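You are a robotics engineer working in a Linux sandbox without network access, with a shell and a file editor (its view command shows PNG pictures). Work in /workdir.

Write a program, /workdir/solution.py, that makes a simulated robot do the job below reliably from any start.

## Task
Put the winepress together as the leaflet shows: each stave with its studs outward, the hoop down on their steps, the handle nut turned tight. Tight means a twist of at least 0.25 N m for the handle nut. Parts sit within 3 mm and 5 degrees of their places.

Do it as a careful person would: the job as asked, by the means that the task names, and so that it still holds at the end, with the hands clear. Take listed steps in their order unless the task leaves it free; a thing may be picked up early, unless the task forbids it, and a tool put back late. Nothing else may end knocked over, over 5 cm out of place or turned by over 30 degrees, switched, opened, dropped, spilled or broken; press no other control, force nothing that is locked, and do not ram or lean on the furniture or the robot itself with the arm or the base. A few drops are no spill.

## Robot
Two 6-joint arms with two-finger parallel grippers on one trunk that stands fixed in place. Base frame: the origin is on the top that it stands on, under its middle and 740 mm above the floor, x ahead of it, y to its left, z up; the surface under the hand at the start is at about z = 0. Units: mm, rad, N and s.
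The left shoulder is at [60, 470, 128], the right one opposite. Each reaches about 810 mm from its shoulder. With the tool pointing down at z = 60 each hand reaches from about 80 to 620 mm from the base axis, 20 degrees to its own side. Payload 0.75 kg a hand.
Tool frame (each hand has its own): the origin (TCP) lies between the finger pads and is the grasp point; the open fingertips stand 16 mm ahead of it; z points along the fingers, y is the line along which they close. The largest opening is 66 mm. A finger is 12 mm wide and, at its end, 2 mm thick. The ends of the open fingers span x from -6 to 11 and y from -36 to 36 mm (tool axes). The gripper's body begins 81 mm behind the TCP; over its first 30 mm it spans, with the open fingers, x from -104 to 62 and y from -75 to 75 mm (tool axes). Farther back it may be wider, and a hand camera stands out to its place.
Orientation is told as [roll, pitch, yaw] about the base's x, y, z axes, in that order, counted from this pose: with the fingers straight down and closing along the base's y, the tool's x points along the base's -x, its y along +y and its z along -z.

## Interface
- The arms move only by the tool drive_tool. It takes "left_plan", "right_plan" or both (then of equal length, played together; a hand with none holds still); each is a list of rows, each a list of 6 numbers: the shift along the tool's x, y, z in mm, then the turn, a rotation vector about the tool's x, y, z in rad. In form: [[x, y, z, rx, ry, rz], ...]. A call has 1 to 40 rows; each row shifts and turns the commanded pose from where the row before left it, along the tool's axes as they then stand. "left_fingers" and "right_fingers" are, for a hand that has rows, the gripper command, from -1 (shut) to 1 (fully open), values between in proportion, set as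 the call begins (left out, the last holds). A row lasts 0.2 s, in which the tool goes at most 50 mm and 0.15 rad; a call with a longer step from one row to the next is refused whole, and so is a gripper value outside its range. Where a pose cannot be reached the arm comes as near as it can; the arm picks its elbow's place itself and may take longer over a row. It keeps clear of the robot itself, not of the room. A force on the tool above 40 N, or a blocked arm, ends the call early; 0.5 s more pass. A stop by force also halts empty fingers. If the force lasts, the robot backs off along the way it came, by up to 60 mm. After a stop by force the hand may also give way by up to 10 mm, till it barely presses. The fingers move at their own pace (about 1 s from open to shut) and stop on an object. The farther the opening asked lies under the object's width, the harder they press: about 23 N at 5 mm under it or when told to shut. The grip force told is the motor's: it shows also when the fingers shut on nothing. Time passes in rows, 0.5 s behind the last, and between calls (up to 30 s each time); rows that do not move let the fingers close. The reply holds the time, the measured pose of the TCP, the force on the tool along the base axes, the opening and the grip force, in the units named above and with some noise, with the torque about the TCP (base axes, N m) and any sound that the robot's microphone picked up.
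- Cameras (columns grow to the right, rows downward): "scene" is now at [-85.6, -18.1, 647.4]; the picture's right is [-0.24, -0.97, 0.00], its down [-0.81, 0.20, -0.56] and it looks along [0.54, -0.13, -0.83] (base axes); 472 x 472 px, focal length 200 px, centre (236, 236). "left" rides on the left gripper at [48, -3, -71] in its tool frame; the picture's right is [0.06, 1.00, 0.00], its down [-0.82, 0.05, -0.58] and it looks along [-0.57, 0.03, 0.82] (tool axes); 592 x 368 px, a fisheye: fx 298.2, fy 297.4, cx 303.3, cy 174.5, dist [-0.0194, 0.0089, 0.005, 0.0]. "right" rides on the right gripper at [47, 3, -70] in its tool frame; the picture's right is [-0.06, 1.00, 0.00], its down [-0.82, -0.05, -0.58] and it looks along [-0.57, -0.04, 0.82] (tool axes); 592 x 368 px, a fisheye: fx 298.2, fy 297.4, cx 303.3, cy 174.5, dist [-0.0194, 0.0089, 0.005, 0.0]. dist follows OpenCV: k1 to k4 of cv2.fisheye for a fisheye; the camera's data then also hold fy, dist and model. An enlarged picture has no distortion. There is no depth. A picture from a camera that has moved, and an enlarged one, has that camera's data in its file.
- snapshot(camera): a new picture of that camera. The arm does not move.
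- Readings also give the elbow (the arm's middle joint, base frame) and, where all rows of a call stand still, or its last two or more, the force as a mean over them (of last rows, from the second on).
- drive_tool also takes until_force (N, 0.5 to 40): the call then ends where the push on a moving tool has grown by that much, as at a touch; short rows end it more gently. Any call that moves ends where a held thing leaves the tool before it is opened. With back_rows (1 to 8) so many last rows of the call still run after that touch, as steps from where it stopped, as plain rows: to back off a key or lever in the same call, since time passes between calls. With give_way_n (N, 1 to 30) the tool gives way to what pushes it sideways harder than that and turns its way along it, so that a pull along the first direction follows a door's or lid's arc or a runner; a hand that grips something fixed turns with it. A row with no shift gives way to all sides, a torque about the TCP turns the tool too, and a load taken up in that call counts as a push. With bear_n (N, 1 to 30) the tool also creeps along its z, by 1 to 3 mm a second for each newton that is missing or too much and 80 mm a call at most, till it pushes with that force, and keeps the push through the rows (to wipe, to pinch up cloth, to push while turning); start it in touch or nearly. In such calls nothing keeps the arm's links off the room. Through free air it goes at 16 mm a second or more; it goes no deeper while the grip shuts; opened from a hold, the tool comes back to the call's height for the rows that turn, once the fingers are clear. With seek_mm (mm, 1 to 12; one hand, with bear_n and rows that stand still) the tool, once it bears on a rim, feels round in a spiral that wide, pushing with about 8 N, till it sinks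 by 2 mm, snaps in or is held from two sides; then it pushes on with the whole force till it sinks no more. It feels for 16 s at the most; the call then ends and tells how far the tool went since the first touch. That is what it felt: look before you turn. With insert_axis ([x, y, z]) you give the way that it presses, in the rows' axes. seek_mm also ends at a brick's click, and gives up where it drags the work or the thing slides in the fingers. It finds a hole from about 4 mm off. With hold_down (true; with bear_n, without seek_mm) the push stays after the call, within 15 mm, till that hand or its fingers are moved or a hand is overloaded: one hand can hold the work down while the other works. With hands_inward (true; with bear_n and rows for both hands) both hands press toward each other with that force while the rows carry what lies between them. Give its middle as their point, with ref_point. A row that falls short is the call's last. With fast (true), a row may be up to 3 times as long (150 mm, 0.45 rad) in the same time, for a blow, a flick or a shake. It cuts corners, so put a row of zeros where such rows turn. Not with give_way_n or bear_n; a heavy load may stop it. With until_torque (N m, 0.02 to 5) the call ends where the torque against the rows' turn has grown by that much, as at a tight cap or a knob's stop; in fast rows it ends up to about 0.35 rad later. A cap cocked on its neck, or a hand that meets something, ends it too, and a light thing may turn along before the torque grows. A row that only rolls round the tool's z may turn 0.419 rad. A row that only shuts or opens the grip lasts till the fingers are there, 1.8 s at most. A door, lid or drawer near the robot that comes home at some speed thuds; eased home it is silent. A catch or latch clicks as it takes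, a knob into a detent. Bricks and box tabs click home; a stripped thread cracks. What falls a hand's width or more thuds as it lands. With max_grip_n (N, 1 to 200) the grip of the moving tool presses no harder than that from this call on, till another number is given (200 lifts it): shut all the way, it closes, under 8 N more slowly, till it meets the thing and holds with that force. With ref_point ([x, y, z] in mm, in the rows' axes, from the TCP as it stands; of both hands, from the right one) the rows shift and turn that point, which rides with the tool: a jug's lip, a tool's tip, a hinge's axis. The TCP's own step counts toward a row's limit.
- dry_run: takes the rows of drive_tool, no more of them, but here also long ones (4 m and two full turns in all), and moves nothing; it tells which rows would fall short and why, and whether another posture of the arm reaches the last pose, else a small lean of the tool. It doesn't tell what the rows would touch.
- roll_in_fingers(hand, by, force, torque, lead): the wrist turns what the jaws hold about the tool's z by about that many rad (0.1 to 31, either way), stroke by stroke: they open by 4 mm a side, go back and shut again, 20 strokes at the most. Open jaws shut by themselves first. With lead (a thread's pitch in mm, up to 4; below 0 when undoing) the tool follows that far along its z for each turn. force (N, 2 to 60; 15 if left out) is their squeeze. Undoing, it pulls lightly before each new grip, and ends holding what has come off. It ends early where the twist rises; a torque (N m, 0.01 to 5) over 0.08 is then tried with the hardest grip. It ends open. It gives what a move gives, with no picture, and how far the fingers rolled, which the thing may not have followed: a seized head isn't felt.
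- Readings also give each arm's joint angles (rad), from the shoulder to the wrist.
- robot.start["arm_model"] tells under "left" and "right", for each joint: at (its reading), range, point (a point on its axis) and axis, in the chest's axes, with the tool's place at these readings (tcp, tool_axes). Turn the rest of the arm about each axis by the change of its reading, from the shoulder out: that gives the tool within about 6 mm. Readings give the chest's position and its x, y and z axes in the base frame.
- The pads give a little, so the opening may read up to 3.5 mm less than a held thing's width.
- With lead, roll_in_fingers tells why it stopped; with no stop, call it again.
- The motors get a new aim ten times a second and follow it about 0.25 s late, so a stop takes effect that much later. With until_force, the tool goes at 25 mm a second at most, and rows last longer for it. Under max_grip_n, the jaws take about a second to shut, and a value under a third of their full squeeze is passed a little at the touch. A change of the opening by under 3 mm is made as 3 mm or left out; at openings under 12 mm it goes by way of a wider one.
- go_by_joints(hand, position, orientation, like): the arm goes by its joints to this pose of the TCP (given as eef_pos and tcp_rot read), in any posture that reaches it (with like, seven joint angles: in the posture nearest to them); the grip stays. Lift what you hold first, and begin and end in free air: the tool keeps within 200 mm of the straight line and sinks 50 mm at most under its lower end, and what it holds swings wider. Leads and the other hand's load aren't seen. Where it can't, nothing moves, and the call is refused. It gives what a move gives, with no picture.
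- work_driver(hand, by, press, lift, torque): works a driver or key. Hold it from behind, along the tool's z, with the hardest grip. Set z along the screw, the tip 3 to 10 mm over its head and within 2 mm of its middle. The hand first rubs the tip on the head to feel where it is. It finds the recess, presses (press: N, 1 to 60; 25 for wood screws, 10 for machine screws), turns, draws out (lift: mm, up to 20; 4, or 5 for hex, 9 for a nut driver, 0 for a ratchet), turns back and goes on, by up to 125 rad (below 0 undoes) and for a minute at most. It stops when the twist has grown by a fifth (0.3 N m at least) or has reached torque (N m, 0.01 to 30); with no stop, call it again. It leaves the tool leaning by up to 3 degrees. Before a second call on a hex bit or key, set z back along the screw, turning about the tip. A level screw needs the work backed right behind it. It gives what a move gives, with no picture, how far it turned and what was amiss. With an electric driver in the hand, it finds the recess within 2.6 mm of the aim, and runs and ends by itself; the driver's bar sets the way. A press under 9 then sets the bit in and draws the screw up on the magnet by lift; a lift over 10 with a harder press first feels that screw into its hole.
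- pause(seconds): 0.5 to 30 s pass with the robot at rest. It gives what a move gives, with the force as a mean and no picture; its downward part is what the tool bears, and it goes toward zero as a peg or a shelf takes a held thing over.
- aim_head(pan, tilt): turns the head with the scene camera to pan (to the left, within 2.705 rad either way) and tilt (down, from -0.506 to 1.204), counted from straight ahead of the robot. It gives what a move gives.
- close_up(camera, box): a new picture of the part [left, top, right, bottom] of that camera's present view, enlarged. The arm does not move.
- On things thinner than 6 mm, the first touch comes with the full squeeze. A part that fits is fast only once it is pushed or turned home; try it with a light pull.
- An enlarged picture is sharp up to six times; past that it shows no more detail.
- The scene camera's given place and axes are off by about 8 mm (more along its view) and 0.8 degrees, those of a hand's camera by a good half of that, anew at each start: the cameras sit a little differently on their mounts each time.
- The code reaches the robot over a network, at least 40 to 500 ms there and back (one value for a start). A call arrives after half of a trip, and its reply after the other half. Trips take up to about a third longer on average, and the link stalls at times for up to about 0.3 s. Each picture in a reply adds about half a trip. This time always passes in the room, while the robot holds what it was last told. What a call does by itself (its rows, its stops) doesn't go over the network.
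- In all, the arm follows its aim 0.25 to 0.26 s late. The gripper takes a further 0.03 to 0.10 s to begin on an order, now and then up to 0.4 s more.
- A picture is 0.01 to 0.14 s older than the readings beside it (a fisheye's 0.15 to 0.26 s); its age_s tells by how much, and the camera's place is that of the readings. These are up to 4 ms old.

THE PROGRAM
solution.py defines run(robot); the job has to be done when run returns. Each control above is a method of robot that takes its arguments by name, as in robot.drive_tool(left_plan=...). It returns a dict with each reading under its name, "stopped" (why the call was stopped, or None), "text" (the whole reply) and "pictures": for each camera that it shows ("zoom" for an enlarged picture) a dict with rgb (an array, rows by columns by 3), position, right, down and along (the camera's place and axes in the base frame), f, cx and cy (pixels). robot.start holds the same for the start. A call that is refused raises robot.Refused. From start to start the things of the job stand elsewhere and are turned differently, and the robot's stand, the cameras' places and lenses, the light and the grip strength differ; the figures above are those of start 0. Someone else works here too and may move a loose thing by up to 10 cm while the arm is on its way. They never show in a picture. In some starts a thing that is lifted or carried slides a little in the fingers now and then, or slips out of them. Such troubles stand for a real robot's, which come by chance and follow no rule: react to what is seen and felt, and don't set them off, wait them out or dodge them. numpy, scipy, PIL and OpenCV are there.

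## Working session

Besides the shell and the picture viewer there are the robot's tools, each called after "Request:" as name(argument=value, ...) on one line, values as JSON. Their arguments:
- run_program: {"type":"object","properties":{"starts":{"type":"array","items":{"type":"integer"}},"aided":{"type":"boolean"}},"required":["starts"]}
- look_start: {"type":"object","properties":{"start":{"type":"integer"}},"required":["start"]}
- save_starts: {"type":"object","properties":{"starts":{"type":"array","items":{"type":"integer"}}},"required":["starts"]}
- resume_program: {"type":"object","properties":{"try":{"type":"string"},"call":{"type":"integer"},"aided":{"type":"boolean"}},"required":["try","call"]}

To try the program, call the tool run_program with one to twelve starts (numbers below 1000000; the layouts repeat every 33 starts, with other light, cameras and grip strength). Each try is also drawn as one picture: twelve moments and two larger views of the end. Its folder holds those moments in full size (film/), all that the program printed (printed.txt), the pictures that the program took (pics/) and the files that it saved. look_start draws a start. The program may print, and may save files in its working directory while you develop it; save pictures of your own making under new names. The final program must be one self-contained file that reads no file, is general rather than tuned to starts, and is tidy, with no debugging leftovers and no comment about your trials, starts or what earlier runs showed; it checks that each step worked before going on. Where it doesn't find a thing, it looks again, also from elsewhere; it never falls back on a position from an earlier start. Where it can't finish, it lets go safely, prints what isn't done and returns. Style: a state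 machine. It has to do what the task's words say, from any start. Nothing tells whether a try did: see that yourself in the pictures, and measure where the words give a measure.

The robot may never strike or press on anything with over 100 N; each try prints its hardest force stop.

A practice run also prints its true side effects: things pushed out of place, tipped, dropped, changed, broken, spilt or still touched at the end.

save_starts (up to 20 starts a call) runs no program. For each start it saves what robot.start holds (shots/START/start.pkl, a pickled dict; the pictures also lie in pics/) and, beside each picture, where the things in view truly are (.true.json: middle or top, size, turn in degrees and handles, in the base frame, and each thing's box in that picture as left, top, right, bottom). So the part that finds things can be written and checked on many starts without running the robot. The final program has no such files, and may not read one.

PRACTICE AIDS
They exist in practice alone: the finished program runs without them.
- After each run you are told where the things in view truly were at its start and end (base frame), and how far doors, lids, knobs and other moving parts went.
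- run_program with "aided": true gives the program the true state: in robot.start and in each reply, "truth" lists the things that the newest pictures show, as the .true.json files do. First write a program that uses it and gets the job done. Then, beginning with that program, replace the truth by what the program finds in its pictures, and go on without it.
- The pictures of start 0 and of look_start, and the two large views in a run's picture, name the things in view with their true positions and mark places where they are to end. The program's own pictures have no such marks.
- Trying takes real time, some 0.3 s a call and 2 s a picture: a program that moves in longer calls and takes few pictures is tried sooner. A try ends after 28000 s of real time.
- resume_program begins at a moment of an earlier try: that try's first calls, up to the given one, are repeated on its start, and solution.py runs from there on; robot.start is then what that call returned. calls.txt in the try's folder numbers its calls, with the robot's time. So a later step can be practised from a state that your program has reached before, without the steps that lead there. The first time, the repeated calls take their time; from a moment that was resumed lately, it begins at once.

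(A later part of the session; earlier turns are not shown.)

```bash
cd /workdir; cat src/40_kinematics.py src/45_robot.py src/50_space.py
```

```text
# ---------------------------------------------------------------- kinematics

JOINTS = [0, 1, 3, 4, 5, 6]


class Chain:
    """An arm of waist, shoulder, elbow and a three-joint wrist, with its sizes from the robot's own model."""

    def __init__(self, model, chest):
        points = np.array(model["point"]) + chest
        self.shoulder = points[1]
        upper = points[3] - points[1]
        self.upper, self.fore = length(upper), length(points[5] - points[3])
        self.hand = length(np.array(model["tcp"]) + chest - points[5])
        self.sense = np.sign(model["axis"][0][2])
        outward = heading(self.sense * model["at"][0])
        self.crook = math.atan2(upper @ outward, upper[2]) - model["at"][1]
        self.limits = np.array(model["range"])[JOINTS]

    def links(self, q):
        """The elbow, the wrist, the tool's pose and the six joint axes."""
        waist = about_z(self.sense * q[0])
        elbow = self.shoulder + self.upper * (waist @ about_y(q[1] + self.crook))[:, 2]
        fore = waist @ about_y(q[1] + q[2]) @ about_z(self.sense * q[3])
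        wrist = elbow + self.fore * fore[:, 2]
        tool = fore @ about_y(q[4]) @ about_z(self.sense * q[5])
        axes = [self.sense * UP, waist[:, 1], waist[:, 1], self.sense * fore[:, 2], fore[:, 1], self.sense * tool[:, 2]]
        return elbow, wrist, pose(wrist + self.hand * tool[:, 2], tool), np.array(axes)

    def forward(self, q):
        return self.links(q)[2]

    def jacobian(self, q):
        elbow, wrist, tool, axes = self.links(q)
        pivots = np.array([self.shoulder, self.shoulder, elbow, wrist, wrist, wrist])
        return np.r_[np.cross(axes, tool[:3, 3] - pivots).T, axes.T]

    def solve(self, tool):
        """The joint angles for a pose, elbow up, or None where it is too far or too near."""
        way = tool[:3, 3] - self.hand * tool[:3, 2] - self.shoulder
        far = length(way)
        if not 100 < far < self.upper + self.fore - 0.5:
            return None
        bearing, slope = math.atan2(way[1], way[0]), math.atan2(math.hypot(way[0], way[1]), way[2])
        upper = slope - math.acos((far ** 2 + self.upper ** 2 - self.fore ** 2) / (2 * far * self.upper))
        fore = slope + math.acos((far ** 2 + self.fore ** 2 - self.upper ** 2) / (2 * far * self.fore))
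        wrist = (about_z(bearing) @ about_y(fore)).T @ tool[:3, :3]
        return np.array([self.sense * bearing, upper - self.crook, fore - upper + self.crook,
                         self.sense * math.atan2(wrist[1, 2], wrist[0, 2]), math.acos(np.clip(wrist[2, 2], -1, 1)),
                         self.sense * math.atan2(wrist[2, 1], -wrist[2, 0])])


# ---------------------------------------------------------------- the robot

LEAST_STEP = np.array([0.8, 1.0, 1.2, 1.8, 1.8, 2.5]) / 1000
READING_NOISE = np.array([0.1, 0.1, 0.1, 0.0008, 0.0008, 0.0008])
JOINT_NOISE = 0.0006
MOST_BIAS = 0.04
MOST_ROWS = 40


class Setback(Exception):
    """A step did not work out."""


class Link:
    """The robot's controls and its latest readings."""

    def __init__(self, robot):
        self.robot, self.readings, self.rested = robot, robot.start, True

    def move(self, control, **arguments):
        self.readings, self.rested = getattr(self.robot, control)(**arguments), control == "pause"
        return self.readings["stopped"]

    def rest(self):
        if not self.rested:
            self.move("pause", seconds=0.5)

    def close_up(self, camera, window):
        self.rest()
        return self.robot.close_up(camera=camera, box=[float(edge) for edge in window])["pictures"]["zoom"]


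class Camera:
    """A camera's lens, and the colour that the table has in its pictures."""

    def __init__(self, link, name):
        self.link, self.name, self.lens, self.table = link, name, link.readings["pictures"][name], None
        self.size = np.array(self.lens["rgb"].shape[1::-1], float)

    def pixels_of(self, frame, points):
        seen, lens = apply(inverse(frame), np.atleast_2d(points)), self.lens
        aside = np.maximum(np.linalg.norm(seen[:, :2], axis=1), 1e-9)
        angle = np.minimum(np.arctan2(aside, seen[:, 2]), 1.4)
        spread = angle * np.polyval(np.r_[lens["dist"][::-1], 1.0], angle ** 2) if "dist" in lens else np.tan(angle)
        return [lens["cx"], lens["cy"]] + lens["f"] * seen[:, :2] * (spread / aside)[:, None]

    def sees(self, frame, points):
        pixels = self.pixels_of(frame, points)
        return ((pixels > 0) & (pixels < self.size)).all(1)

    def picture(self, frame, points, border):
        """An enlarged picture of some points, with a border of so many mm round them."""
        pixels = self.pixels_of(frame, points)
        pixels = np.clip(pixels, 20.0, self.size - 20.0)
        border = max(20.0, border * self.lens["f"] / length(np.mean(points, 0) - frame[:3, 3]))
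        middle = (pixels.min(0) + pixels.max(0)) / 2
        half = np.clip(np.ptp(pixels, axis=0) / 2 + border, self.size[0] / 12, 190.0)
        return self.link.close_up(self.name, np.r_[np.maximum(middle - half, 0), np.minimum(middle + half, self.size)])


class Head:
    """The scene camera. Its error is how it truly sits, in its own axes."""

    def __init__(self, link):
        self.link, self.camera, self.error = link, Camera(link, "scene"), np.eye(4)
        self.read_pose = camera_pose(self.camera.lens)

    @property
    def eye(self):
        return self.read_pose @ self.error

    def aim(self, pan, tilt):
        self.link.move("aim_head", pan=pan, tilt=tilt)
        self.read_pose = camera_pose(self.link.close_up("scene", np.r_[0.0, 0.0, self.camera.size]))

    def look(self, points, border, robot_parts):
        picture = self.camera.picture(self.eye, points, border)
        return View(picture, camera_pose(picture) @ self.error, self.camera.table, robot_parts)


class Arm:
    """An arm with its gripper and camera.

    The true joint angles lie off the readings by fixed offsets. A joint comes to rest off its aim by its sag, and
    short of that by its play. Ways holds the direction in which each joint went last, and bias what is left over.
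    """

    def __init__(self, link, name):
        start = link.readings
        self.link, self.name, self.camera = link, name, Camera(link, name)
        self.chain = Chain(start["arm_model"][name], np.array(start["chest position"]))
        self.read_mount = inverse(self.read_pose) @ camera_pose(self.camera.lens)
        self.mount, self.offsets = self.read_mount, np.zeros(6)
        self.command, self.adrift, self.ways, self.bias = self.read_pose, True, np.zeros(6), np.zeros(6)
        self.base = Thing(ARM_BASE, pose(self.chain.shoulder * [1, 1, 0]))
        self.home = self.chain.solve(pose(self.chain.shoulder * [0, 0.96, 0] + [250, 0, 330], TOOL_DOWN))

    def reading(self, name):
        return np.array(self.link.readings[f"{self.name}_{name}"], float)

    @property
    def read_pose(self):
        return pose(self.reading("eef_pos"), Rotation.from_euler("xyz", self.reading("tcp_rot")).as_matrix() @ TOOL_DOWN)

    @property
    def angles(self):
        """The true joint angles, from the joints' readings and the finer reading of the tool's pose."""
        read = self.reading("joint angles")[JOINTS]
        slope = self.chain.jacobian(read) / READING_NOISE[:, None]
        error = difference(self.read_pose, self.chain.forward(read)) / READING_NOISE
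        return read + np.linalg.solve(slope.T @ slope + np.eye(6) / JOINT_NOISE ** 2, slope.T @ error) + self.offsets

    @property
    def tool(self):
        return self.chain.forward(self.angles)

    @property
    def opening(self):
        return float(self.reading("opening"))

    def can_hold(self, angles):
        """Whether the arm can work in a posture with room to spare in each joint."""
        low, high = self.chain.limits.T
        spare = np.minimum(angles - self.offsets - low, high - angles + self.offsets).min()
        return spare > 0.08 and angles[4] > 0.35 and abs(angles[3]) < 1.7 and angles[2] - self.chain.crook > 0.42

    def reach(self, tool):
        angles = self.chain.solve(tool)
        return angles if angles is not None and self.can_hold(angles) else None

    def posture(self, tool):
        angles = self.chain.solve(tool)
        if angles is None:
            raise Setback(f"the {self.name} arm cannot reach that far")
        return angles

    def body(self, angles=None, opening=None):
        """The fingers, the palm, the forearm and the upper arm."""
        elbow, wrist, tool, axes = self.chain.links(self.angles if angles is None else angles)
        parts = [Thing(fingers_shape(round(self.opening if opening is None else opening)), tool), Thing(PALM, tool)]
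        for start, end in ((elbow, wrist), (self.chain.shoulder, elbow)):
            along = unit(end - start)
            parts.append(Thing(ARM_LINK, pose(start, np.c_[np.cross(axes[1], along), axes[1], along])))
        return parts

    def look(self, points, border):
        self.link.rest()
        eye = self.tool @ self.mount
        return View(self.camera.picture(eye, points, border), eye, self.camera.table, self.body()[:1])

    def slack(self, angles):
        """Where the joints come to rest, counted from their aims. The shoulder's sag and play grow with the reach."""
        _, wrist, tool, _ = self.chain.links(angles)
        reach = length((0.5 * (wrist + tool[:3, 3]) - self.chain.shoulder)[:2])
        sag, play = np.array([[0, 0.037 * reach, 11, 0, 0, 0], [2.7, 0.028 * reach, 4.2, 2.2, 2.2, 2.2]]) / 1000
        return sag - self.ways * play + self.bias

    def aim_for(self, angles):
        return self.chain.forward(angles - self.offsets - self.slack(angles))

    def lose_track(self):
        """The robot has changed the commanded pose by itself, to about where the tool is."""
        self.adrift, self.ways, self.bias = True, np.array([0.0, 1.0, 1.0, 0.0, 0.0, 0.0]), np.zeros(6)
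        self.command = self.aim_for(self.angles)

    def regain_track(self):
        """Commands the present pose outright, in free air."""
        self.command = self.aim_for(self.angles)
        orientation = Rotation.from_matrix(self.command[:3, :3] @ TOOL_DOWN).as_euler("xyz")
        try:
            self.link.move("go_by_joints", hand=self.name, position=self.command[:3, 3].tolist(),
                           orientation=orientation.tolist(), like=self.reading("joint angles").tolist())
            self.adrift = False
        except self.link.robot.Refused:
            pass

    def drive(self, commands, **options):
        """Plays some commanded poses, and tells why the robot stopped, if it did."""
        rows = rows_through(self.command, commands)
        self.command = commands[-1]
        for first in range(0, len(rows), MOST_ROWS):
            stopped = self.link.move("drive_tool", **{f"{self.name}_plan": rows[first:first + MOST_ROWS]}, **options)
            if stopped or any(words in self.link.readings["text"] for words in ("now the measured one", "out of reach")):
                self.lose_track()
                return stopped or "it fell short"
        return None

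    def is_allowed(self, corners):
        """Whether the robot, which keeps clear of its own body, would let the arm go by some joint angles."""
        path = np.linspace([self.angles] + corners[:-1], corners, MOST_ROWS // len(corners) + 1)[1:]
        tools = [self.command] + [self.aim_for(angles) for angles in path.swapaxes(0, 1).reshape(-1, 6)]
        rows = [row_between(start, end) for start, end in zip(tools, tools[1:])]
        return "every row is in reach" in self.link.robot.dry_run(**{f"{self.name}_plan": rows})["text"]

    def follow(self, path, touching=False, **options):
        """Goes through some joint angles, each joint aimed beyond its play. Only a touching move may be stopped."""
        anchor, commands = self.angles, []
        for angles in path:
            moved = np.abs(angles - anchor) > LEAST_STEP
            self.ways, anchor = np.where(moved, np.sign(angles - anchor), self.ways), np.where(moved, angles, anchor)
            commands.append(self.aim_for(anchor))
        stopped = self.drive(commands, **options)
        if touching:
            return stopped
        if stopped:
            raise Setback(f"the {self.name} arm was stopped: {stopped}")
        self.bias = np.clip(self.bias + self.angles - anchor, -MOST_BIAS, MOST_BIAS)
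        return None

    def travel(self, corners):
        """Goes by the joints from corner to corner, easing off at each."""
        if self.adrift:
            self.regain_track()
        path = []
        for start, end in zip([self.angles] + list(corners), corners):
            tools = [self.chain.forward(angles) for angles in np.linspace(start, end, 9)]
            rows = max(max(length(second[:3, 3] - first[:3, 3]) / 32.0, turn_of(first, second) / 0.11)
                       for first, second in zip(tools, tools[1:]))
            path += [start + part * (end - start) for part in eased(8 * rows)]
        self.follow(path)

    def line(self, start, end, pace):
        """The joint angles along a straight line of the tool, at so many mm a row."""
        change = difference(end, start)
        return [self.posture(nudged(start, part * change))
                for part in eased(max(length(change[:3]), 300 * length(change[3:])) / pace)]

    def glide(self, end, pace=15.0, **options):
        return self.follow(self.line(self.tool, end, pace), **options)

    def settle(self, tool):
        """Corrects the arm until the fingertips are where they should be, or meet something."""
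        for _ in range(3):
            error = difference(tool, self.tool, FINGERTIP)
            if length(error[:3]) < 1.3 and length(error[3:]) < 0.008 or length(self.reading("contact_force")) > 23.0:
                break
            self.follow([self.posture(tool)] * 2)

    def relax(self):
        """Stops pressing on whatever the hand touches."""
        self.ways = np.zeros(6)
        self.follow([self.angles] * 2, touching=True)

    def set_fingers(self, opening, **options):
        """Opens or shuts the fingers, and tells how wide they then are."""
        self.drive([self.command] * 2, **{f"{self.name}_fingers": min(2 * opening / WIDEST - 1, 1.0)}, **options)
        return self.opening


def row_between(start, end):
    step = inverse(start) @ end
    return np.r_[step[:3, 3], rotvec(step)].tolist()


def rows_through(start, tools):
    """The rows that take the tool through some poses, with any step that is too long for one row split up."""
    rows = []
    for end in tools:
        change = difference(end, start)
        count = 1 + int(max(length(change[:3]) / 48.0, length(change[3:]) / 0.145))
        steps = [nudged(start, change * k / count) for k in range(count + 1)]
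        rows, start = rows + [row_between(first, second) for first, second in zip(steps, steps[1:])], end
    return rows


def eased(rows):
    """Parts of a whole way that start and end gently, with no step longer than one in so many rows."""
    count = math.ceil(rows) + 3
    speeds = np.minimum(np.minimum(np.arange(count) + 0.5, count - 0.5 - np.arange(count)), 3.0)
    return np.cumsum(speeds) / speeds.sum()


# ---------------------------------------------------------------- free space

MARGIN = 15.0
CRUISING_HEIGHT = 55.0
LEVERS = np.array([520.0, 520.0, 400.0, 200.0, 260.0, 110.0])
DETOURS = ((0, 0, 35), (0, 0, 80), (0, 0, 140), (70, 0, 60), (70, 0, 140), (160, 0, 30), (160, 0, 140),
           (30, 110, 30), (30, -110, 30))
MOST_STRAYS = 400


def sweep(start, end):
    """The farthest that any part of the arm may go between two postures."""
    return float(np.abs(end - start) @ LEVERS)


class Space:
    """Where an arm can go among some things, with its fingers at an opening and perhaps a load in the tool's frame."""

    def __init__(self, arm, things, opening, load, margin):
        self.arm, self.things, self.opening, self.load, self.margin = arm, list(things), opening, load, margin
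        clouds = [thing.points for thing in self.things]
        self.lows, self.highs = np.array([c.min(0) for c in clouds]), np.array([c.max(0) for c in clouds])

    def room(self, angles):
        """How far the hand, its load and the forearm are from any thing, and how high they are over the table."""
        parts = self.arm.body(angles, self.opening)[:3]
        if self.load is not None:
            parts.append(self.load.at(parts[0].pose @ self.load.pose))
        gap, height = self.margin + 30.0, math.inf
        for part in parts:
            points = part.points
            low, high = points.min(0), points.max(0)
            apart = np.linalg.norm(np.maximum(np.maximum(self.lows - high, low - self.highs), 0), axis=1)
            for index in np.argsort(apart):
                if apart[index] >= gap or gap < 0:
                    break
                gap = min(gap, part.gap(self.things[index], gap))
            height = min(height, low[2])
        return np.array([gap, height])

    def passable(self, start, end, needed):
        part, whole = 0.0, sweep(start, end) + 1e-9
        while part < 1:
            angles = start + part * (end - start)
            spare = (self.room(angles) - needed(angles)).min()
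            if spare < 0:
                return False
            part += (spare + 8.0) / whole
        return True

    def corners(self, start, goal):
        """Postures worth going by, the nearest first: over the ends, drawn back from them, and to either side."""
        found = [self.arm.home]
        for angles in (start, goal):
            tool = self.arm.chain.forward(angles)
            back = unit((self.arm.chain.shoulder - tool[:3, 3]) * [1, 1, 0])
            found += [self.arm.reach(shifted(tool, near * back + aside * np.cross(UP, back) + up * UP))
                      for near, aside, up in DETOURS]
        return sorted((angles for angles in found if angles is not None),
                      key=lambda angles: sweep(start, angles) + sweep(angles, goal))

    def strays(self, ways):
        """Postures at random near the ends of the ways found so far."""
        random = np.random.default_rng(0)
        for count in range(MOST_STRAYS):
            tips = ways[count % 2]
            step = random.normal(size=6) * [1.0, 1.0, 1.0, 0.2, 0.7, 0.2] - [0.0, 0.5, 0.0, 0.0, 0.0, 0.0]
            angles = tips[random.integers(len(tips))][-1] + step * random.choice([15.0, 35.0, 70.0]) / LEVERS
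            if self.arm.can_hold(angles):
                yield angles

    def route(self, start, goal):
        """The corners of a clear way to some joint angles, or None. The margins shrink to what its ends allow."""
        wanted = np.array([self.margin, CRUISING_HEIGHT])
        ends = [(self.arm.chain.forward(angles), self.room(angles)) for angles in (start, goal)]

        def needed(angles):
            tool = self.arm.chain.forward(angles)
            return np.min([wanted] + [room - 1.5 + np.array([0.08, 0.3]) * length(tool[:3, 3] - end[:3, 3])
                                      for end, room in ends], axis=0)

        def extended(tips, angles):
            nearest = sorted(tips, key=lambda way: sweep(way[-1], angles))[:3]
            return next((way + [angles] for way in nearest if self.passable(way[-1], angles, needed)), None)

        if self.passable(start, goal, needed):
            return [goal]
        ways = ([[start]], [[goal]])
        for angles in itertools.chain(self.corners(start, goal), self.strays(ways)):
            if (self.room(angles) > needed(angles)).all():
                there, back = (extended(tips, angles) for tips in ways)
                if there and back:
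                    return self.shortened(there + back[-2::-1], needed)
                for tips, way in zip(ways, (there, back)):
                    tips += [way] if way else []
        return None

    def shortened(self, way, needed):
        corners, here = [], 0
        while here < len(way) - 1:
            here = next((index for index in range(len(way) - 1, here + 1, -1)
                         if self.passable(way[here], way[index], needed)), here + 1)
            corners.append(way[here])
        return corners

    def go(self, goal):
        if sweep(self.arm.angles, goal) < 12.0:
            return
        corners = self.route(self.arm.angles, goal)
        if corners is None:
            raise Setback(f"the {self.arm.name} arm has no clear way")
        self.arm.travel(corners)


def vantages(space, point):
    """The joint angles from which the hand's camera has a point in view behind the fingertips, the safest first."""
    arm, found = space.arm, []
    sight = unit(FINGERTIP - arm.mount[:3, 3])
    for yaw, lean, distance in itertools.product(range(0, 360, 30), (-25, -10, 5, 20, 35, 50), (240, 290, 340)):
        axes = leaning(yaw * DEGREE, lean * DEGREE)
        angles = arm.reach(pose(point - axes @ (arm.mount[:3, 3] + distance * sight), axes))
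        if angles is not None and abs(angles[5]) < 2.4 and (space.room(angles) > [space.margin, 150]).all():
            found.append((distance + 2 * abs(lean - 10) + 40 * abs(angles[5]) + 60 * abs(angles[3]), angles))
    return [angles for _, angles in sorted(found, key=lambda pair: pair[0])]
```

```bash
cd /workdir; cat src/55_room.py src/58_calibration.py src/60_holds.py
```

```text
# ---------------------------------------------------------------- the room as the robot knows it

HEAD_TILT = 0.95
SEEN = 0.62
SCENE_ERROR = (8.0, 8.0, 8.0, 0.014, 0.014, 0.014)
STOCK = {HOOP: 1, PLATE: 1, DISC: 1, SPACER: 2, WASHER: 1, NUT: 1, STAVE: 10}


class Room:
    """The robot, the pan with what is fitted to it, and what else stands on the table."""

    def __init__(self, robot):
        self.link = Link(robot)
        self.head, self.arms = Head(self.link), [Arm(self.link, "left"), Arm(self.link, "right")]
        self.robot_base = [Thing(CAMERA_POLE, np.eye(4))] + [arm.base for arm in self.arms]
        self.pan, self.leaflet, self.rack = None, None, None
        self.fitted, self.loose, self.racked = [], [], []

    def things(self, *without):
        known = self.robot_base + [self.pan, self.leaflet, self.rack] + self.fitted + self.loose
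        return [thing for thing in known if thing is not None and thing not in without]

    def at_hand(self, kind):
        return [part for part in self.loose if part.kind is kind]

    def missing(self, kind):
        return STOCK[kind] - sum(part.kind is kind for part in self.fitted + self.loose)

    def forget(self, part):
        self.loose, self.racked = ([other for other in parts if other is not part] for parts in (self.loose, self.racked))

    def group_of(self, part):
        """A part, and all that would move with it."""
        return [part] + [thing for thing in [self.rack] + self.racked if part in self.racked and thing is not part]

    def park(self, arm):
        if np.abs(arm.angles - arm.home).max() > 0.12:
            self.space(arm, arm.opening).go(arm.home)

    def other(self, arm):
        return self.arms[1 - self.arms.index(arm)]

    def space(self, arm, opening, load=None, without=(), margin=MARGIN):
        other = self.other(arm)
        return Space(arm, self.things(*without) + other.body(other.home), opening, load, margin)

    def scene_view(self, points, border):
        return self.head.look(points, border, [part for arm in self.arms for part in arm.body()])

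    def fit_twice_seen(self, arm, part, likely, possible, starts):
        """Fits a resting part as a hand's camera and the scene camera show it."""
        views = [arm.look(part.points, 15.0), self.scene_view(part.points, 20.0)]
        sights = sights_of(views, [part], self.things(part), part.pose[:3, 3])
        return surest_fit(sights, likely + DRIFT, possible + DRIFT, starts)

    def overview(self):
        views = [self.scene_view([[240.0, y, 0.0]], 400.0) for y in (300.0, -300.0)]
        self.head.camera.table = table_colour(views, self.things())
        for view in views:
            view.table = self.head.camera.table
        return views

    def find_pan(self):
        views = self.overview()
        for place in spot(views, PAN, self.robot_base):
            fit = fit_pan([self.scene_view([place + 90 * UP], 140.0)], place)
            if fit.support > 0.6:
                self.pan = Thing(PAN.shape, levelled(fit.pose), PAN)
                return self.align_head()
        raise Setback("the pan is not to be seen")

    def align_head(self):
        """Corrects the scene camera's pose by the pan's."""
        view = self.scene_view([self.pan.middle], 140.0)
        rough = best_fit([view], [[self.pan.at(shifted(self.pan.pose, [x, y, 0]))] for x in (-8, 8) for y in (-8, 8)],
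                         (15.0, 15.0, 15.0, 0.02, 0.02, 0.03), 12.0, self.fitted)
        eye = view.camera[:3, 3]
        start = difference(rough.pose, self.pan.pose, apply(inverse(self.pan.pose), eye))
        fit = fit_things([view], [self.pan], SCENE_ERROR, 3.0, self.fitted, eye, start)
        if fit.support > 0.5:
            self.head.error = self.head.error @ inverse(view.camera) @ self.pan.pose @ inverse(fit.pose) @ view.camera

    def survey(self):
        """Looks for the leaflet, the rack and the known loose parts with the scene camera."""
        views = self.overview()
        self.find_rack(views)
        for part in [part for part in self.loose if part not in self.racked]:
            self.confirm(part)
        board = self.scene_view([[560.0, self.pan.pose[1, 3], 100.0]], 300.0)
        leaflet = find_leaflet(views + [board], self.things(self.leaflet))
        self.leaflet = self.leaflet if leaflet is None else Thing(LEAFLET.shape, leaflet, LEAFLET)

    def rack_searches(self, views):
        """Lists of guesses at the rack with its staves: where it was, and then wherever its colours show."""
        if self.rack:
            group = [self.rack] + self.racked
            yield [moved(group, self.rack.pose @ pose([x, y, 0])) for x in (0, -10, 10) for y in (0, -10, 10)]
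        else:
            group = [Thing(RACK.shape, np.eye(4), RACK)] + [Thing(STAVE.shape, slot, STAVE) for slot in SLOTS]
        for frames in rack_guesses(views, group):
            yield [moved(group, frame) for frame in frames]

    def find_rack(self, views):
        staves = self.racked if self.rack else self.at_hand(STAVE)
        others = self.things(self.rack, *staves)
        for guesses in self.rack_searches(views):
            view = self.scene_view([guesses[0][0].pose[:3, 3] + 55 * UP], 190.0)
            rough = best_fit([view], guesses, LEVEL, 14.0, others)
            fit, group = fit_facing([view], moved(guesses[0], rough.pose), LEVEL, others)
            note("rack", fit, fit.pose[:3, 3], fit.merit)
            if fit.support > 0.55:
                self.loose = [part for part in self.loose if part not in staves]
                self.rack, *self.racked = moved(group, levelled(fit.pose))
                self.loose += self.racked
                return

    def confirm(self, part):
        """Forgets a part unless it is still to be seen where it was, or is hidden there."""
        fit = fit_things([self.scene_view(part.points, 30.0)], [part], RESTING, 6.0, self.things(part))
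        if fit.support > SEEN:
            part.pose = fit.pose
        elif fit.samples > 25:
            self.forget(part)

    def find_on_table(self, kind, views, look):
        """Takes a close look wherever the views show a kind's colour, until none of that kind is missing."""
        if self.missing(kind):
            for frames in resting_guesses(views, kind, self.things(), self.missing(kind) + 4):
                self.find_at(kind, frames, RESTING, look)

    def find_at(self, kind, frames, spread, look):
        if self.missing(kind):
            view = look([apply(frame, kind.shape.middle) for frame in frames], kind.shape.radius + 25.0)
            self.admit(kind, self.fit_among([view], kind, frames, spread))

    def fit_among(self, views, kind, frames, spread, reach=10.0):
        return best_fit(views, [[Thing(kind.shape, frame, kind)] for frame in frames], spread, reach, self.things())

    def admit(self, kind, fit):
        """Counts a part as found if its fit is good."""
        frame = kind.half_turned(fit.pose, 0) if kind.reversible and fit.pose[2, 2] < 0 else fit.pose
        part = Thing(kind.shape, frame, kind)
        note("find", fit, part.middle, kind.name, round(fit.merit, 2), round(tilt_of(frame) / DEGREE))
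        if fit.support > SEEN and fit.merit > 0.42 and self.is_vacant(part.middle):
            self.loose.append(part)

    def is_vacant(self, point):
        """Whether a further part can have its middle at a point."""
        in_rack = self.rack and RACK.shape.distance(apply(inverse(self.rack.pose), [point]))[0] < 0
        return not in_rack and all(length((point - part.middle)[:2]) > 10 for part in self.loose)

    def find_tumbled(self, kind, views, point, likely):
        """Looks in views from several sides for parts of a kind that rest anyhow, first in some likely poses."""
        for frames in itertools.chain(likely, tumbled_guesses(views, kind, point, self.things())):
            if self.missing(kind):
                fit, evidence = self.fit_among(views, kind, frames, ANYHOW), -math.inf
                while fit.merit > 0.25 and fit.evidence > evidence + 5:
                    fits = [self.fit_among(views, kind, alike, ANYHOW, 4.0) for alike in look_alikes(kind, fit.pose)]
                    fit, evidence = max(fits, key=lambda other: other.evidence), fit.evidence
                self.admit(kind, fit)

    def empty_slots(self):
        slots = [self.rack.pose @ slot for slot in SLOTS] if self.rack else []
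        return [slot for slot in slots if self.is_vacant(apply(slot, STAVE.shape.middle))]

    def tour(self, arm, point):
        """Takes a hand's camera over a point and then to vantages that lie far apart, and waits at each."""
        space, visited = self.space(arm, WIDEST, margin=25.0), []
        left = [(unit((arm.chain.forward(angles) @ arm.mount)[:3, 3] - point), angles) for angles in vantages(space, point)]
        left = [(way, angles) for way, angles in left if way[2] > 0.6]
        for _ in range(min(len(left), 6)):
            apart = [min((length(way - other) for other in visited), default=min(way[2], 0.95)) for way, _ in left]
            way, goal = left.pop(int(np.argmax(apart)))
            corners = space.route(arm.angles, goal)
            if corners and arm.is_allowed(corners):
                self.park(self.other(arm))
                arm.travel(corners)
                visited.append(way)
                yield arm

    def search(self, kind, point, likely=()):
        """Looks round a point with the hands' cameras, from three sides, for the missing parts of a kind."""
        arms, views = sorted(self.arms, key=lambda arm: length(arm.chain.shoulder - point)), []
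        for arm in itertools.islice(itertools.chain(*(self.tour(arm, point) for arm in arms)), 3):
            if arm.opening < WIDEST - 3:
                arm.set_fingers(WIDEST)
            views.append(arm.look([point], 150.0))
        if views:
            slots = [[slot] for slot in self.empty_slots() if kind is STAVE and length(slot[:2, 3] - point[:2]) < 40]
            self.find_tumbled(kind, views, point, [*likely, *slots])
            self.find_on_table(kind, views, lambda *_: views[0])
# ---------------------------------------------------------------- calibration

OFFSET_SPREAD = np.array([0.02, 0.02, 0.02, 0.06, 0.06, 0.06])
MOUNT_SPREAD = np.array([5.0, 5.0, 5.0, 0.008, 0.008, 0.008])
ARM_NOISE = np.diag([0.3, 0.3, 0.3, 0.001, 0.001, 0.001]) ** 2
PAN_VIEWS = 5


def whitening(covariance):
    return np.linalg.cholesky(np.linalg.inv(covariance)).T


class Calibration:
    """Finds the joints' offsets, the hand cameras' mounts and the pan's true place.

    The fingers in a hand camera's pictures give its mount, and the pan as seen from several sides gives the rest.
    """

    def __init__(self, room):
        self.room, self.first_guess = room, room.pan.pose
        self.mounts = {arm: (arm.read_mount, np.diag(1 / MOUNT_SPREAD)) for arm in room.arms}
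        self.sightings, self.x = [], np.zeros(27)

    def measure_mount(self, arm):
        sights = []
        for opening in (24.0, WIDEST):
            arm.set_fingers(opening)
            shape = fingers_shape(round(arm.opening, 1))
            view = arm.look(apply(arm.tool, [[4, -48, 15], [4, 48, 15], [-10, 0, -25]]), 12.0)
            arm.camera.table = view.table = np.median(view.rgb[:view.rgb.shape[0] // 2].reshape(-1, 3), 0)
            view.camera = arm.read_mount
            sights.append(Sight(view, shape, lambda x: nudged(np.eye(4), x, arm.read_mount[:3, 3])))
        starts = [np.r_[shift, 0, 0, 0] for shift in itertools.product((-9, 0, 9), range(-12, 13, 4), (-9, 0, 9))]
        rough = max((Fit(sights, MOUNT_SPREAD, 4.0, start) for start in starts), key=lambda fit: fit.merit)
        fit = Fit(sights, MOUNT_SPREAD, 1.2, rough.x)
        note("mount", fit, fit.x)
        if fit.support < 0.75:
            raise Setback(f"the {arm.name} camera does not show its fingers")
        arm.mount = inverse(fit.pose) @ arm.read_mount
        self.mounts[arm] = (arm.mount, whitening(fit.covariance))

    def sight_pan(self, arm):
        pan, known = self.room.pan, any(sighting[0] is arm for sighting in self.sightings)
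        view = arm.look([pan.middle], 120.0 if known else 160.0)
        places = [pan.pose[:3, 3]] + ([] if known else spot([view], PAN, [], 1))
        guesses = [[pan.at(standing(place, yaw_of(pan.pose) + turn))]
                   for place in places for turn in ((0.0,) if known else (-0.1, 0.0, 0.1))]
        spread = (30.0, 30.0, 30.0, 0.08, 0.08, 0.1)
        rough = best_fit([view], guesses, spread, 10.0 if known else 16.0, self.room.things(pan)).pose
        fit = fit_things([view], [pan.at(rough)], spread, 3.0, self.room.things(pan))
        note("pan", fit, difference(fit.pose, pan.pose, PAN.shape.middle))
        if fit.support > 0.65 and turn_of(fit.pose, pan.pose) < 0.27:
            self.add(arm, view, fit)

    def add(self, arm, view, fit):
        read = arm.chain.solve(view.camera @ inverse(arm.mount)) - arm.offsets
        self.sightings.append((arm, read, inverse(view.camera) @ fit.pose, whitening(fit.covariance + ARM_NOISE)))
        self.x = least_squares(self.misfit, self.x, loss="soft_l1", x_scale="jac").x
        self.room.pan.pose, models = self.model(self.x)
        for each, (offsets, mount, _) in models.items():
            each.offsets, each.mount = offsets, mount

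    def model(self, x):
        pan = nudged(self.first_guess, np.r_[x[:2], 0, 0, 0, x[2]])
        return pan, {arm: (own[:6], nudged(self.mounts[arm][0], own[6:]), own[6:])
                     for arm, own in zip(self.room.arms, x[3:].reshape(2, 12))}

    def misfit(self, x):
        pan, models = self.model(x)
        errors = [x[:3] / [15.0, 15.0, 0.03]]
        for arm, (offsets, _, change) in models.items():
            errors += [offsets / OFFSET_SPREAD, self.mounts[arm][1] @ change]
        for arm, read, seen, weight in self.sightings:
            offsets, mount, _ = models[arm]
            errors.append(weight @ difference(arm.chain.forward(read + offsets) @ mount @ seen, pan, PAN.shape.middle))
        return np.concatenate(errors)

    def calibrate(self, arm):
        self.measure_mount(arm)
        visited = []
        for _ in range(2 * PAN_VIEWS):
            count = sum(sighting[0] is arm for sighting in self.sightings)
            if count == PAN_VIEWS:
                return
            space = self.room.space(arm, WIDEST, margin=25.0 if count else 60.0)
            postures = vantages(space, self.room.pan.middle)
            if not postures:
                break
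            goal = max(postures, key=lambda angles: min((length((angles - other) * LEVERS) for other in visited), default=0))
            visited.append(goal)
            corners = space.route(arm.angles, goal)
            if corners is not None:
                arm.travel(corners)
                self.sight_pan(arm)
        raise Setback(f"the {arm.name} camera does not find the pan")


# ---------------------------------------------------------------- choosing how to move a part

STANDOFF = 45.0
WORK_GAP = 3.0
HANDING_OVER = 25.0
ASKEW = 10 * DEGREE
LEANS = (0, 15, -15, 25, -25, 35, -35, 45)


class Hold:
    """A way to hold a part: its pose in the tool's frame, its width between the fingers, and their opening.

    The point is where the fingertips reach down to on the upright part, and the tool faces and leans so many degrees.
    """

    def __init__(self, point, yaw, lean, width, spare):
        axes = leaning(yaw * DEGREE, lean * DEGREE)
        self.pose = inverse(pose(point + 5.0 * abs(math.sin(lean * DEGREE)) * UP - axes @ FINGERTIP, axes))
        self.width, self.opening, self.cost = width, min(width + spare, WIDEST), (lean / 12) ** 2

    def tool_for(self, frame):
        return frame @ inverse(self.pose)


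def holds_at(point, yaws, width, spare, leans=LEANS):
    return [Hold(point, yaw, lean, width, spare) for yaw in yaws for lean in leans]


def against_hoop(yaw, lean):
    """The pose in which the shut fingers just touch the hoop from outside."""
    radius = 90.0
    for _ in range(5):
        hold = Hold((radius, 0, 5), yaw, lean, 0.0, 0.0)
        radius -= Thing(fingers_shape(0), np.eye(4)).gap(Thing(HOOP.shape, hold.pose), 30.0)
    return hold


def holds_on_hub(leans):
    """Holds on the nut from the side, under its handle, with the fingertips a little past its axis."""
    return [Hold(math.copysign(3.5, lean) * heading(yaw * DEGREE), yaw, lean, 31.6, 20.0)
            for yaw in (90, -90) for lean in leans]


HOLDS = {DISC: holds_at((0, 0, 7), [0], 28.0, 24.0), PLATE: holds_at((0, 0, 19), [0], 44.0, 22.0),
         SPACER: holds_at((0, 0, 9), [0], 50.0, 16.0), WASHER: holds_at((0, 0, 3.2), [0], 38.0, 20.0),
         HOOP: holds_at((68.7, 0, 8), [90, -90], 4.6, 12.0), STAVE: holds_at((-2.5, 0, 93.2), [90, -90], 7.0, 14.0),
         NUT: holds_at((0, 0, 26), [0, 180], 14.0, 20.0) + holds_on_hub((65, -65, 75, -75))}
STEEP_LEANS = [sense * lean for lean in (45, 55, 70, 90, 110, 130) for sense in (1, -1)]
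RIGHTING_HOLDS = {STAVE: [hold for height in (66, 80, 45, 18) for yaws, width in (([0, 180], 28.0), ([90, -90], 12.0))
                          for hold in holds_at((0, 0, height), yaws, width, 14.0, STEEP_LEANS)],
                  SPACER: holds_at((0, 0, 10), [0], 50.0, 16.0, STEEP_LEANS), NUT: holds_on_hub((90, -90, 110, -110))}
HOOP_NUDGES = [against_hoop(yaw, lean) for yaw in (90, -90) for lean in LEANS]


def turned_every_way(frame):
    return [frame @ standing([0, 0, 0], yaw * DEGREE) for yaw in range(0, 360, 12)]


class Place:
    """Where a part is taken or left.

    It has the poses that will do, the depth by which the part there sits in its socket or on the spindle, the most
    that the part may slide down by itself where the hand cannot follow it all the way, and the turn it is to be given.
    """

    def __init__(self, frames, depth=0.0, most_slide=0.0, turn=0.0):
        self.frames, self.depth, self.most_slide, self.turn = frames, depth, most_slide, turn
        self.stroke = max(depth + 18.0, 38.0)


class Stop:
    """An arm's stop at a place: the part's pose, and how far it slides down after the fingers let go."""

    def __init__(self, arm, hold, place, frame, slide, cost):
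        self.arm, self.hold, self.place, self.frame, self.slide, self.cost = arm, hold, place, frame, slide, cost

    def posture(self, height):
        return self.arm.posture(self.hold.tool_for(raised(self.frame, height)))


def backed_off(tool, distance=STANDOFF):
    return tool @ pose([0, 0, -distance])


def strain(arm, angles):
    """How awkward a posture is: stretched out, with the wrist nearly straight or much twisted, or cramped."""
    bend = angles[2] - arm.chain.crook
    gap = Thing(PALM, arm.chain.forward(angles)).gap(arm.base, 45.0) if bend > 2.1 else 45.0
    return (6 * max(1.0 - bend, 0)) ** 2 + (5 * max(0.9 - angles[4], 0)) ** 2 + (angles[3] / 0.6) ** 2 \
        + (angles[5] / 1.6) ** 2 + ((45.0 - gap) / 5) ** 2


def best_stop(space, hold, place):
    """The easiest stop with a hold at a place, or None if the arm cannot work there."""
    arm, candidates = space.arm, []
    for frame in place.frames:
        tools = [hold.tool_for(raised(frame, place.stroke)), hold.tool_for(frame), backed_off(hold.tool_for(frame))]
        tools += [backed_off(hold.tool_for(screwed(frame, place.turn)))] if place.turn else []
        postures = [arm.reach(tool) for tool in tools]
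        if all(angles is not None and abs(angles[5] - postures[0][5]) < math.pi for angles in postures):
            cramped = arm.reach(hold.tool_for(raised(frame, place.stroke + 40))) is None
            candidates.append((max(strain(arm, angles) for angles in postures) + 6 * cramped, frame, postures[0]))
    for cost, frame, above in sorted(candidates, key=lambda candidate: candidate[0]):
        for slide in np.arange(0.0, place.most_slide + 1, 4.0):
            tool = hold.tool_for(raised(frame, slide))
            postures = [arm.reach(backed_off(tool, back)) for back in (0.0, STANDOFF / 2, STANDOFF)] + [above]
            postures += [arm.reach(backed_off(hold.tool_for(screwed(frame, place.turn))))] if place.turn else []
            if all(angles is not None and (space.room(angles) > [WORK_GAP, 1.5]).all() for angles in postures):
                return Stop(arm, hold, place, frame, slide, cost + hold.cost / 2 + slide / 6)
    return None


class Mover:
    """Chooses the arm and the hold for moving a part, by way of a rest on the table if no hold serves both ends."""

    def __init__(self, room, part):
        self.room, self.part, self.spaces = room, part, {}

    def ways(self, holds):
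        return list(itertools.product(self.room.arms, holds))

    def at_rest(self, frame, depth=0.0):
        """The place of the part at a pose, which is raised if it was measured to reach into the table."""
        frames = [raised(frame, max(-self.part.at(frame).bottom, 0.0))]
        if self.part.kind.reversible and tilt_of(frame) > ASKEW:
            frames.append(self.part.kind.half_turned(frames[0], 0))
        if self.part.kind.round:
            frames = [turned for frame in frames for turned in turned_every_way(frame)]
        return Place(frames, depth)

    def stops(self, place, ways):
        found = {}
        for arm, hold in ways:
            if (arm, hold.opening) not in self.spaces:
                self.spaces[arm, hold.opening] = self.room.space(arm, hold.opening, without=[self.part])
            found[arm, hold] = best_stop(self.spaces[arm, hold.opening], hold, place)
        return {way: stop for way, stop in found.items() if stop}

    @staticmethod
    def pairs(first, second, extra=0.0):
        return [(first[way].cost + second[way].cost + extra, first[way], second[way]) for way in first if way in second]

    def rests(self, arms, attitude=np.eye(3)):
        """The poses in which to leave the part at free places on the table, roomy and within easy reach of some arms."""
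        part, things, spots = self.part.at(pose(matrix=attitude)), self.room.things(self.part), []
        resting = shifted(part.pose, -np.r_[part.middle[:2], part.bottom])
        for x, y in itertools.product(range(75, 480, 35), range(-350, 351, 35)):
            there = part.at(shifted(resting, [x, y, 0]))
            gap = min(there.gap(thing, 90.0) for thing in things)
            far = max(length(arm.chain.shoulder[:2] - [x, y]) for arm in arms)
            if gap > 25:
                spots.append((0.1 * math.hypot(x - 200, y) + (max(far - 500, 0) / 10) ** 2 - gap, [x, y, 0.0]))
        alike = 1 if tilt_of(resting) > ASKEW else part.kind.turns_alike
        yaws = range(0, 360 // alike, 45) if alike else [0]
        return [self.at_rest(standing(spot, yaw * DEGREE) @ resting) for _, spot in sorted(spots)[:6] for yaw in yaws]

    def by_way_of_rest(self, taking, leaving, attitude):
        """The costs and the stops for taking the part to a rest from which it can go on."""
        if not (taking and leaving):
            return []
        found, arms = [], [min(stops.values(), key=lambda stop: stop.cost).arm for stops in (taking, leaving)]
        for rest in self.rests(arms, attitude):
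            resting = self.stops(rest, taking.keys() | leaving.keys())
            onward = [cost for cost, _, _ in self.pairs(resting, leaving)]
            found += self.pairs(taking, resting, min(onward) + HANDING_OVER) if onward else []
        return found

    def choices(self, target):
        """The costs, and the stops at which to take the part and to leave it.

        A part that has fallen over may have to be stood up first, and before that to be turned as it lies.
        """
        kind, frame = self.part.kind, self.part.pose
        aside, rise = length(frame[:2, 3] - target.frames[0][:2, 3]), frame[2, 3] - target.frames[0][2, 3]
        righting = self.ways(RIGHTING_HOLDS.get(kind, []) if tilt_of(frame) > ASKEW else [])
        start = self.at_rest(frame, max(target.depth - rise, 0) if aside < 15 else 0.0)
        taking, leaving = self.stops(start, self.ways(HOLDS[kind]) + righting), self.stops(target, self.ways(HOLDS[kind]))
        found = self.pairs(taking, leaving)
        if all(cost > HANDING_OVER for cost, _, _ in found):
            found += self.by_way_of_rest(taking, leaving, np.eye(3))
        if righting and not found:
            upright = Place([frame for rest in self.rests(self.room.arms) for frame in rest.frames])
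            found = self.by_way_of_rest(taking, {**leaving, **self.stops(upright, righting)}, frame[:3, :3])
        return found
```

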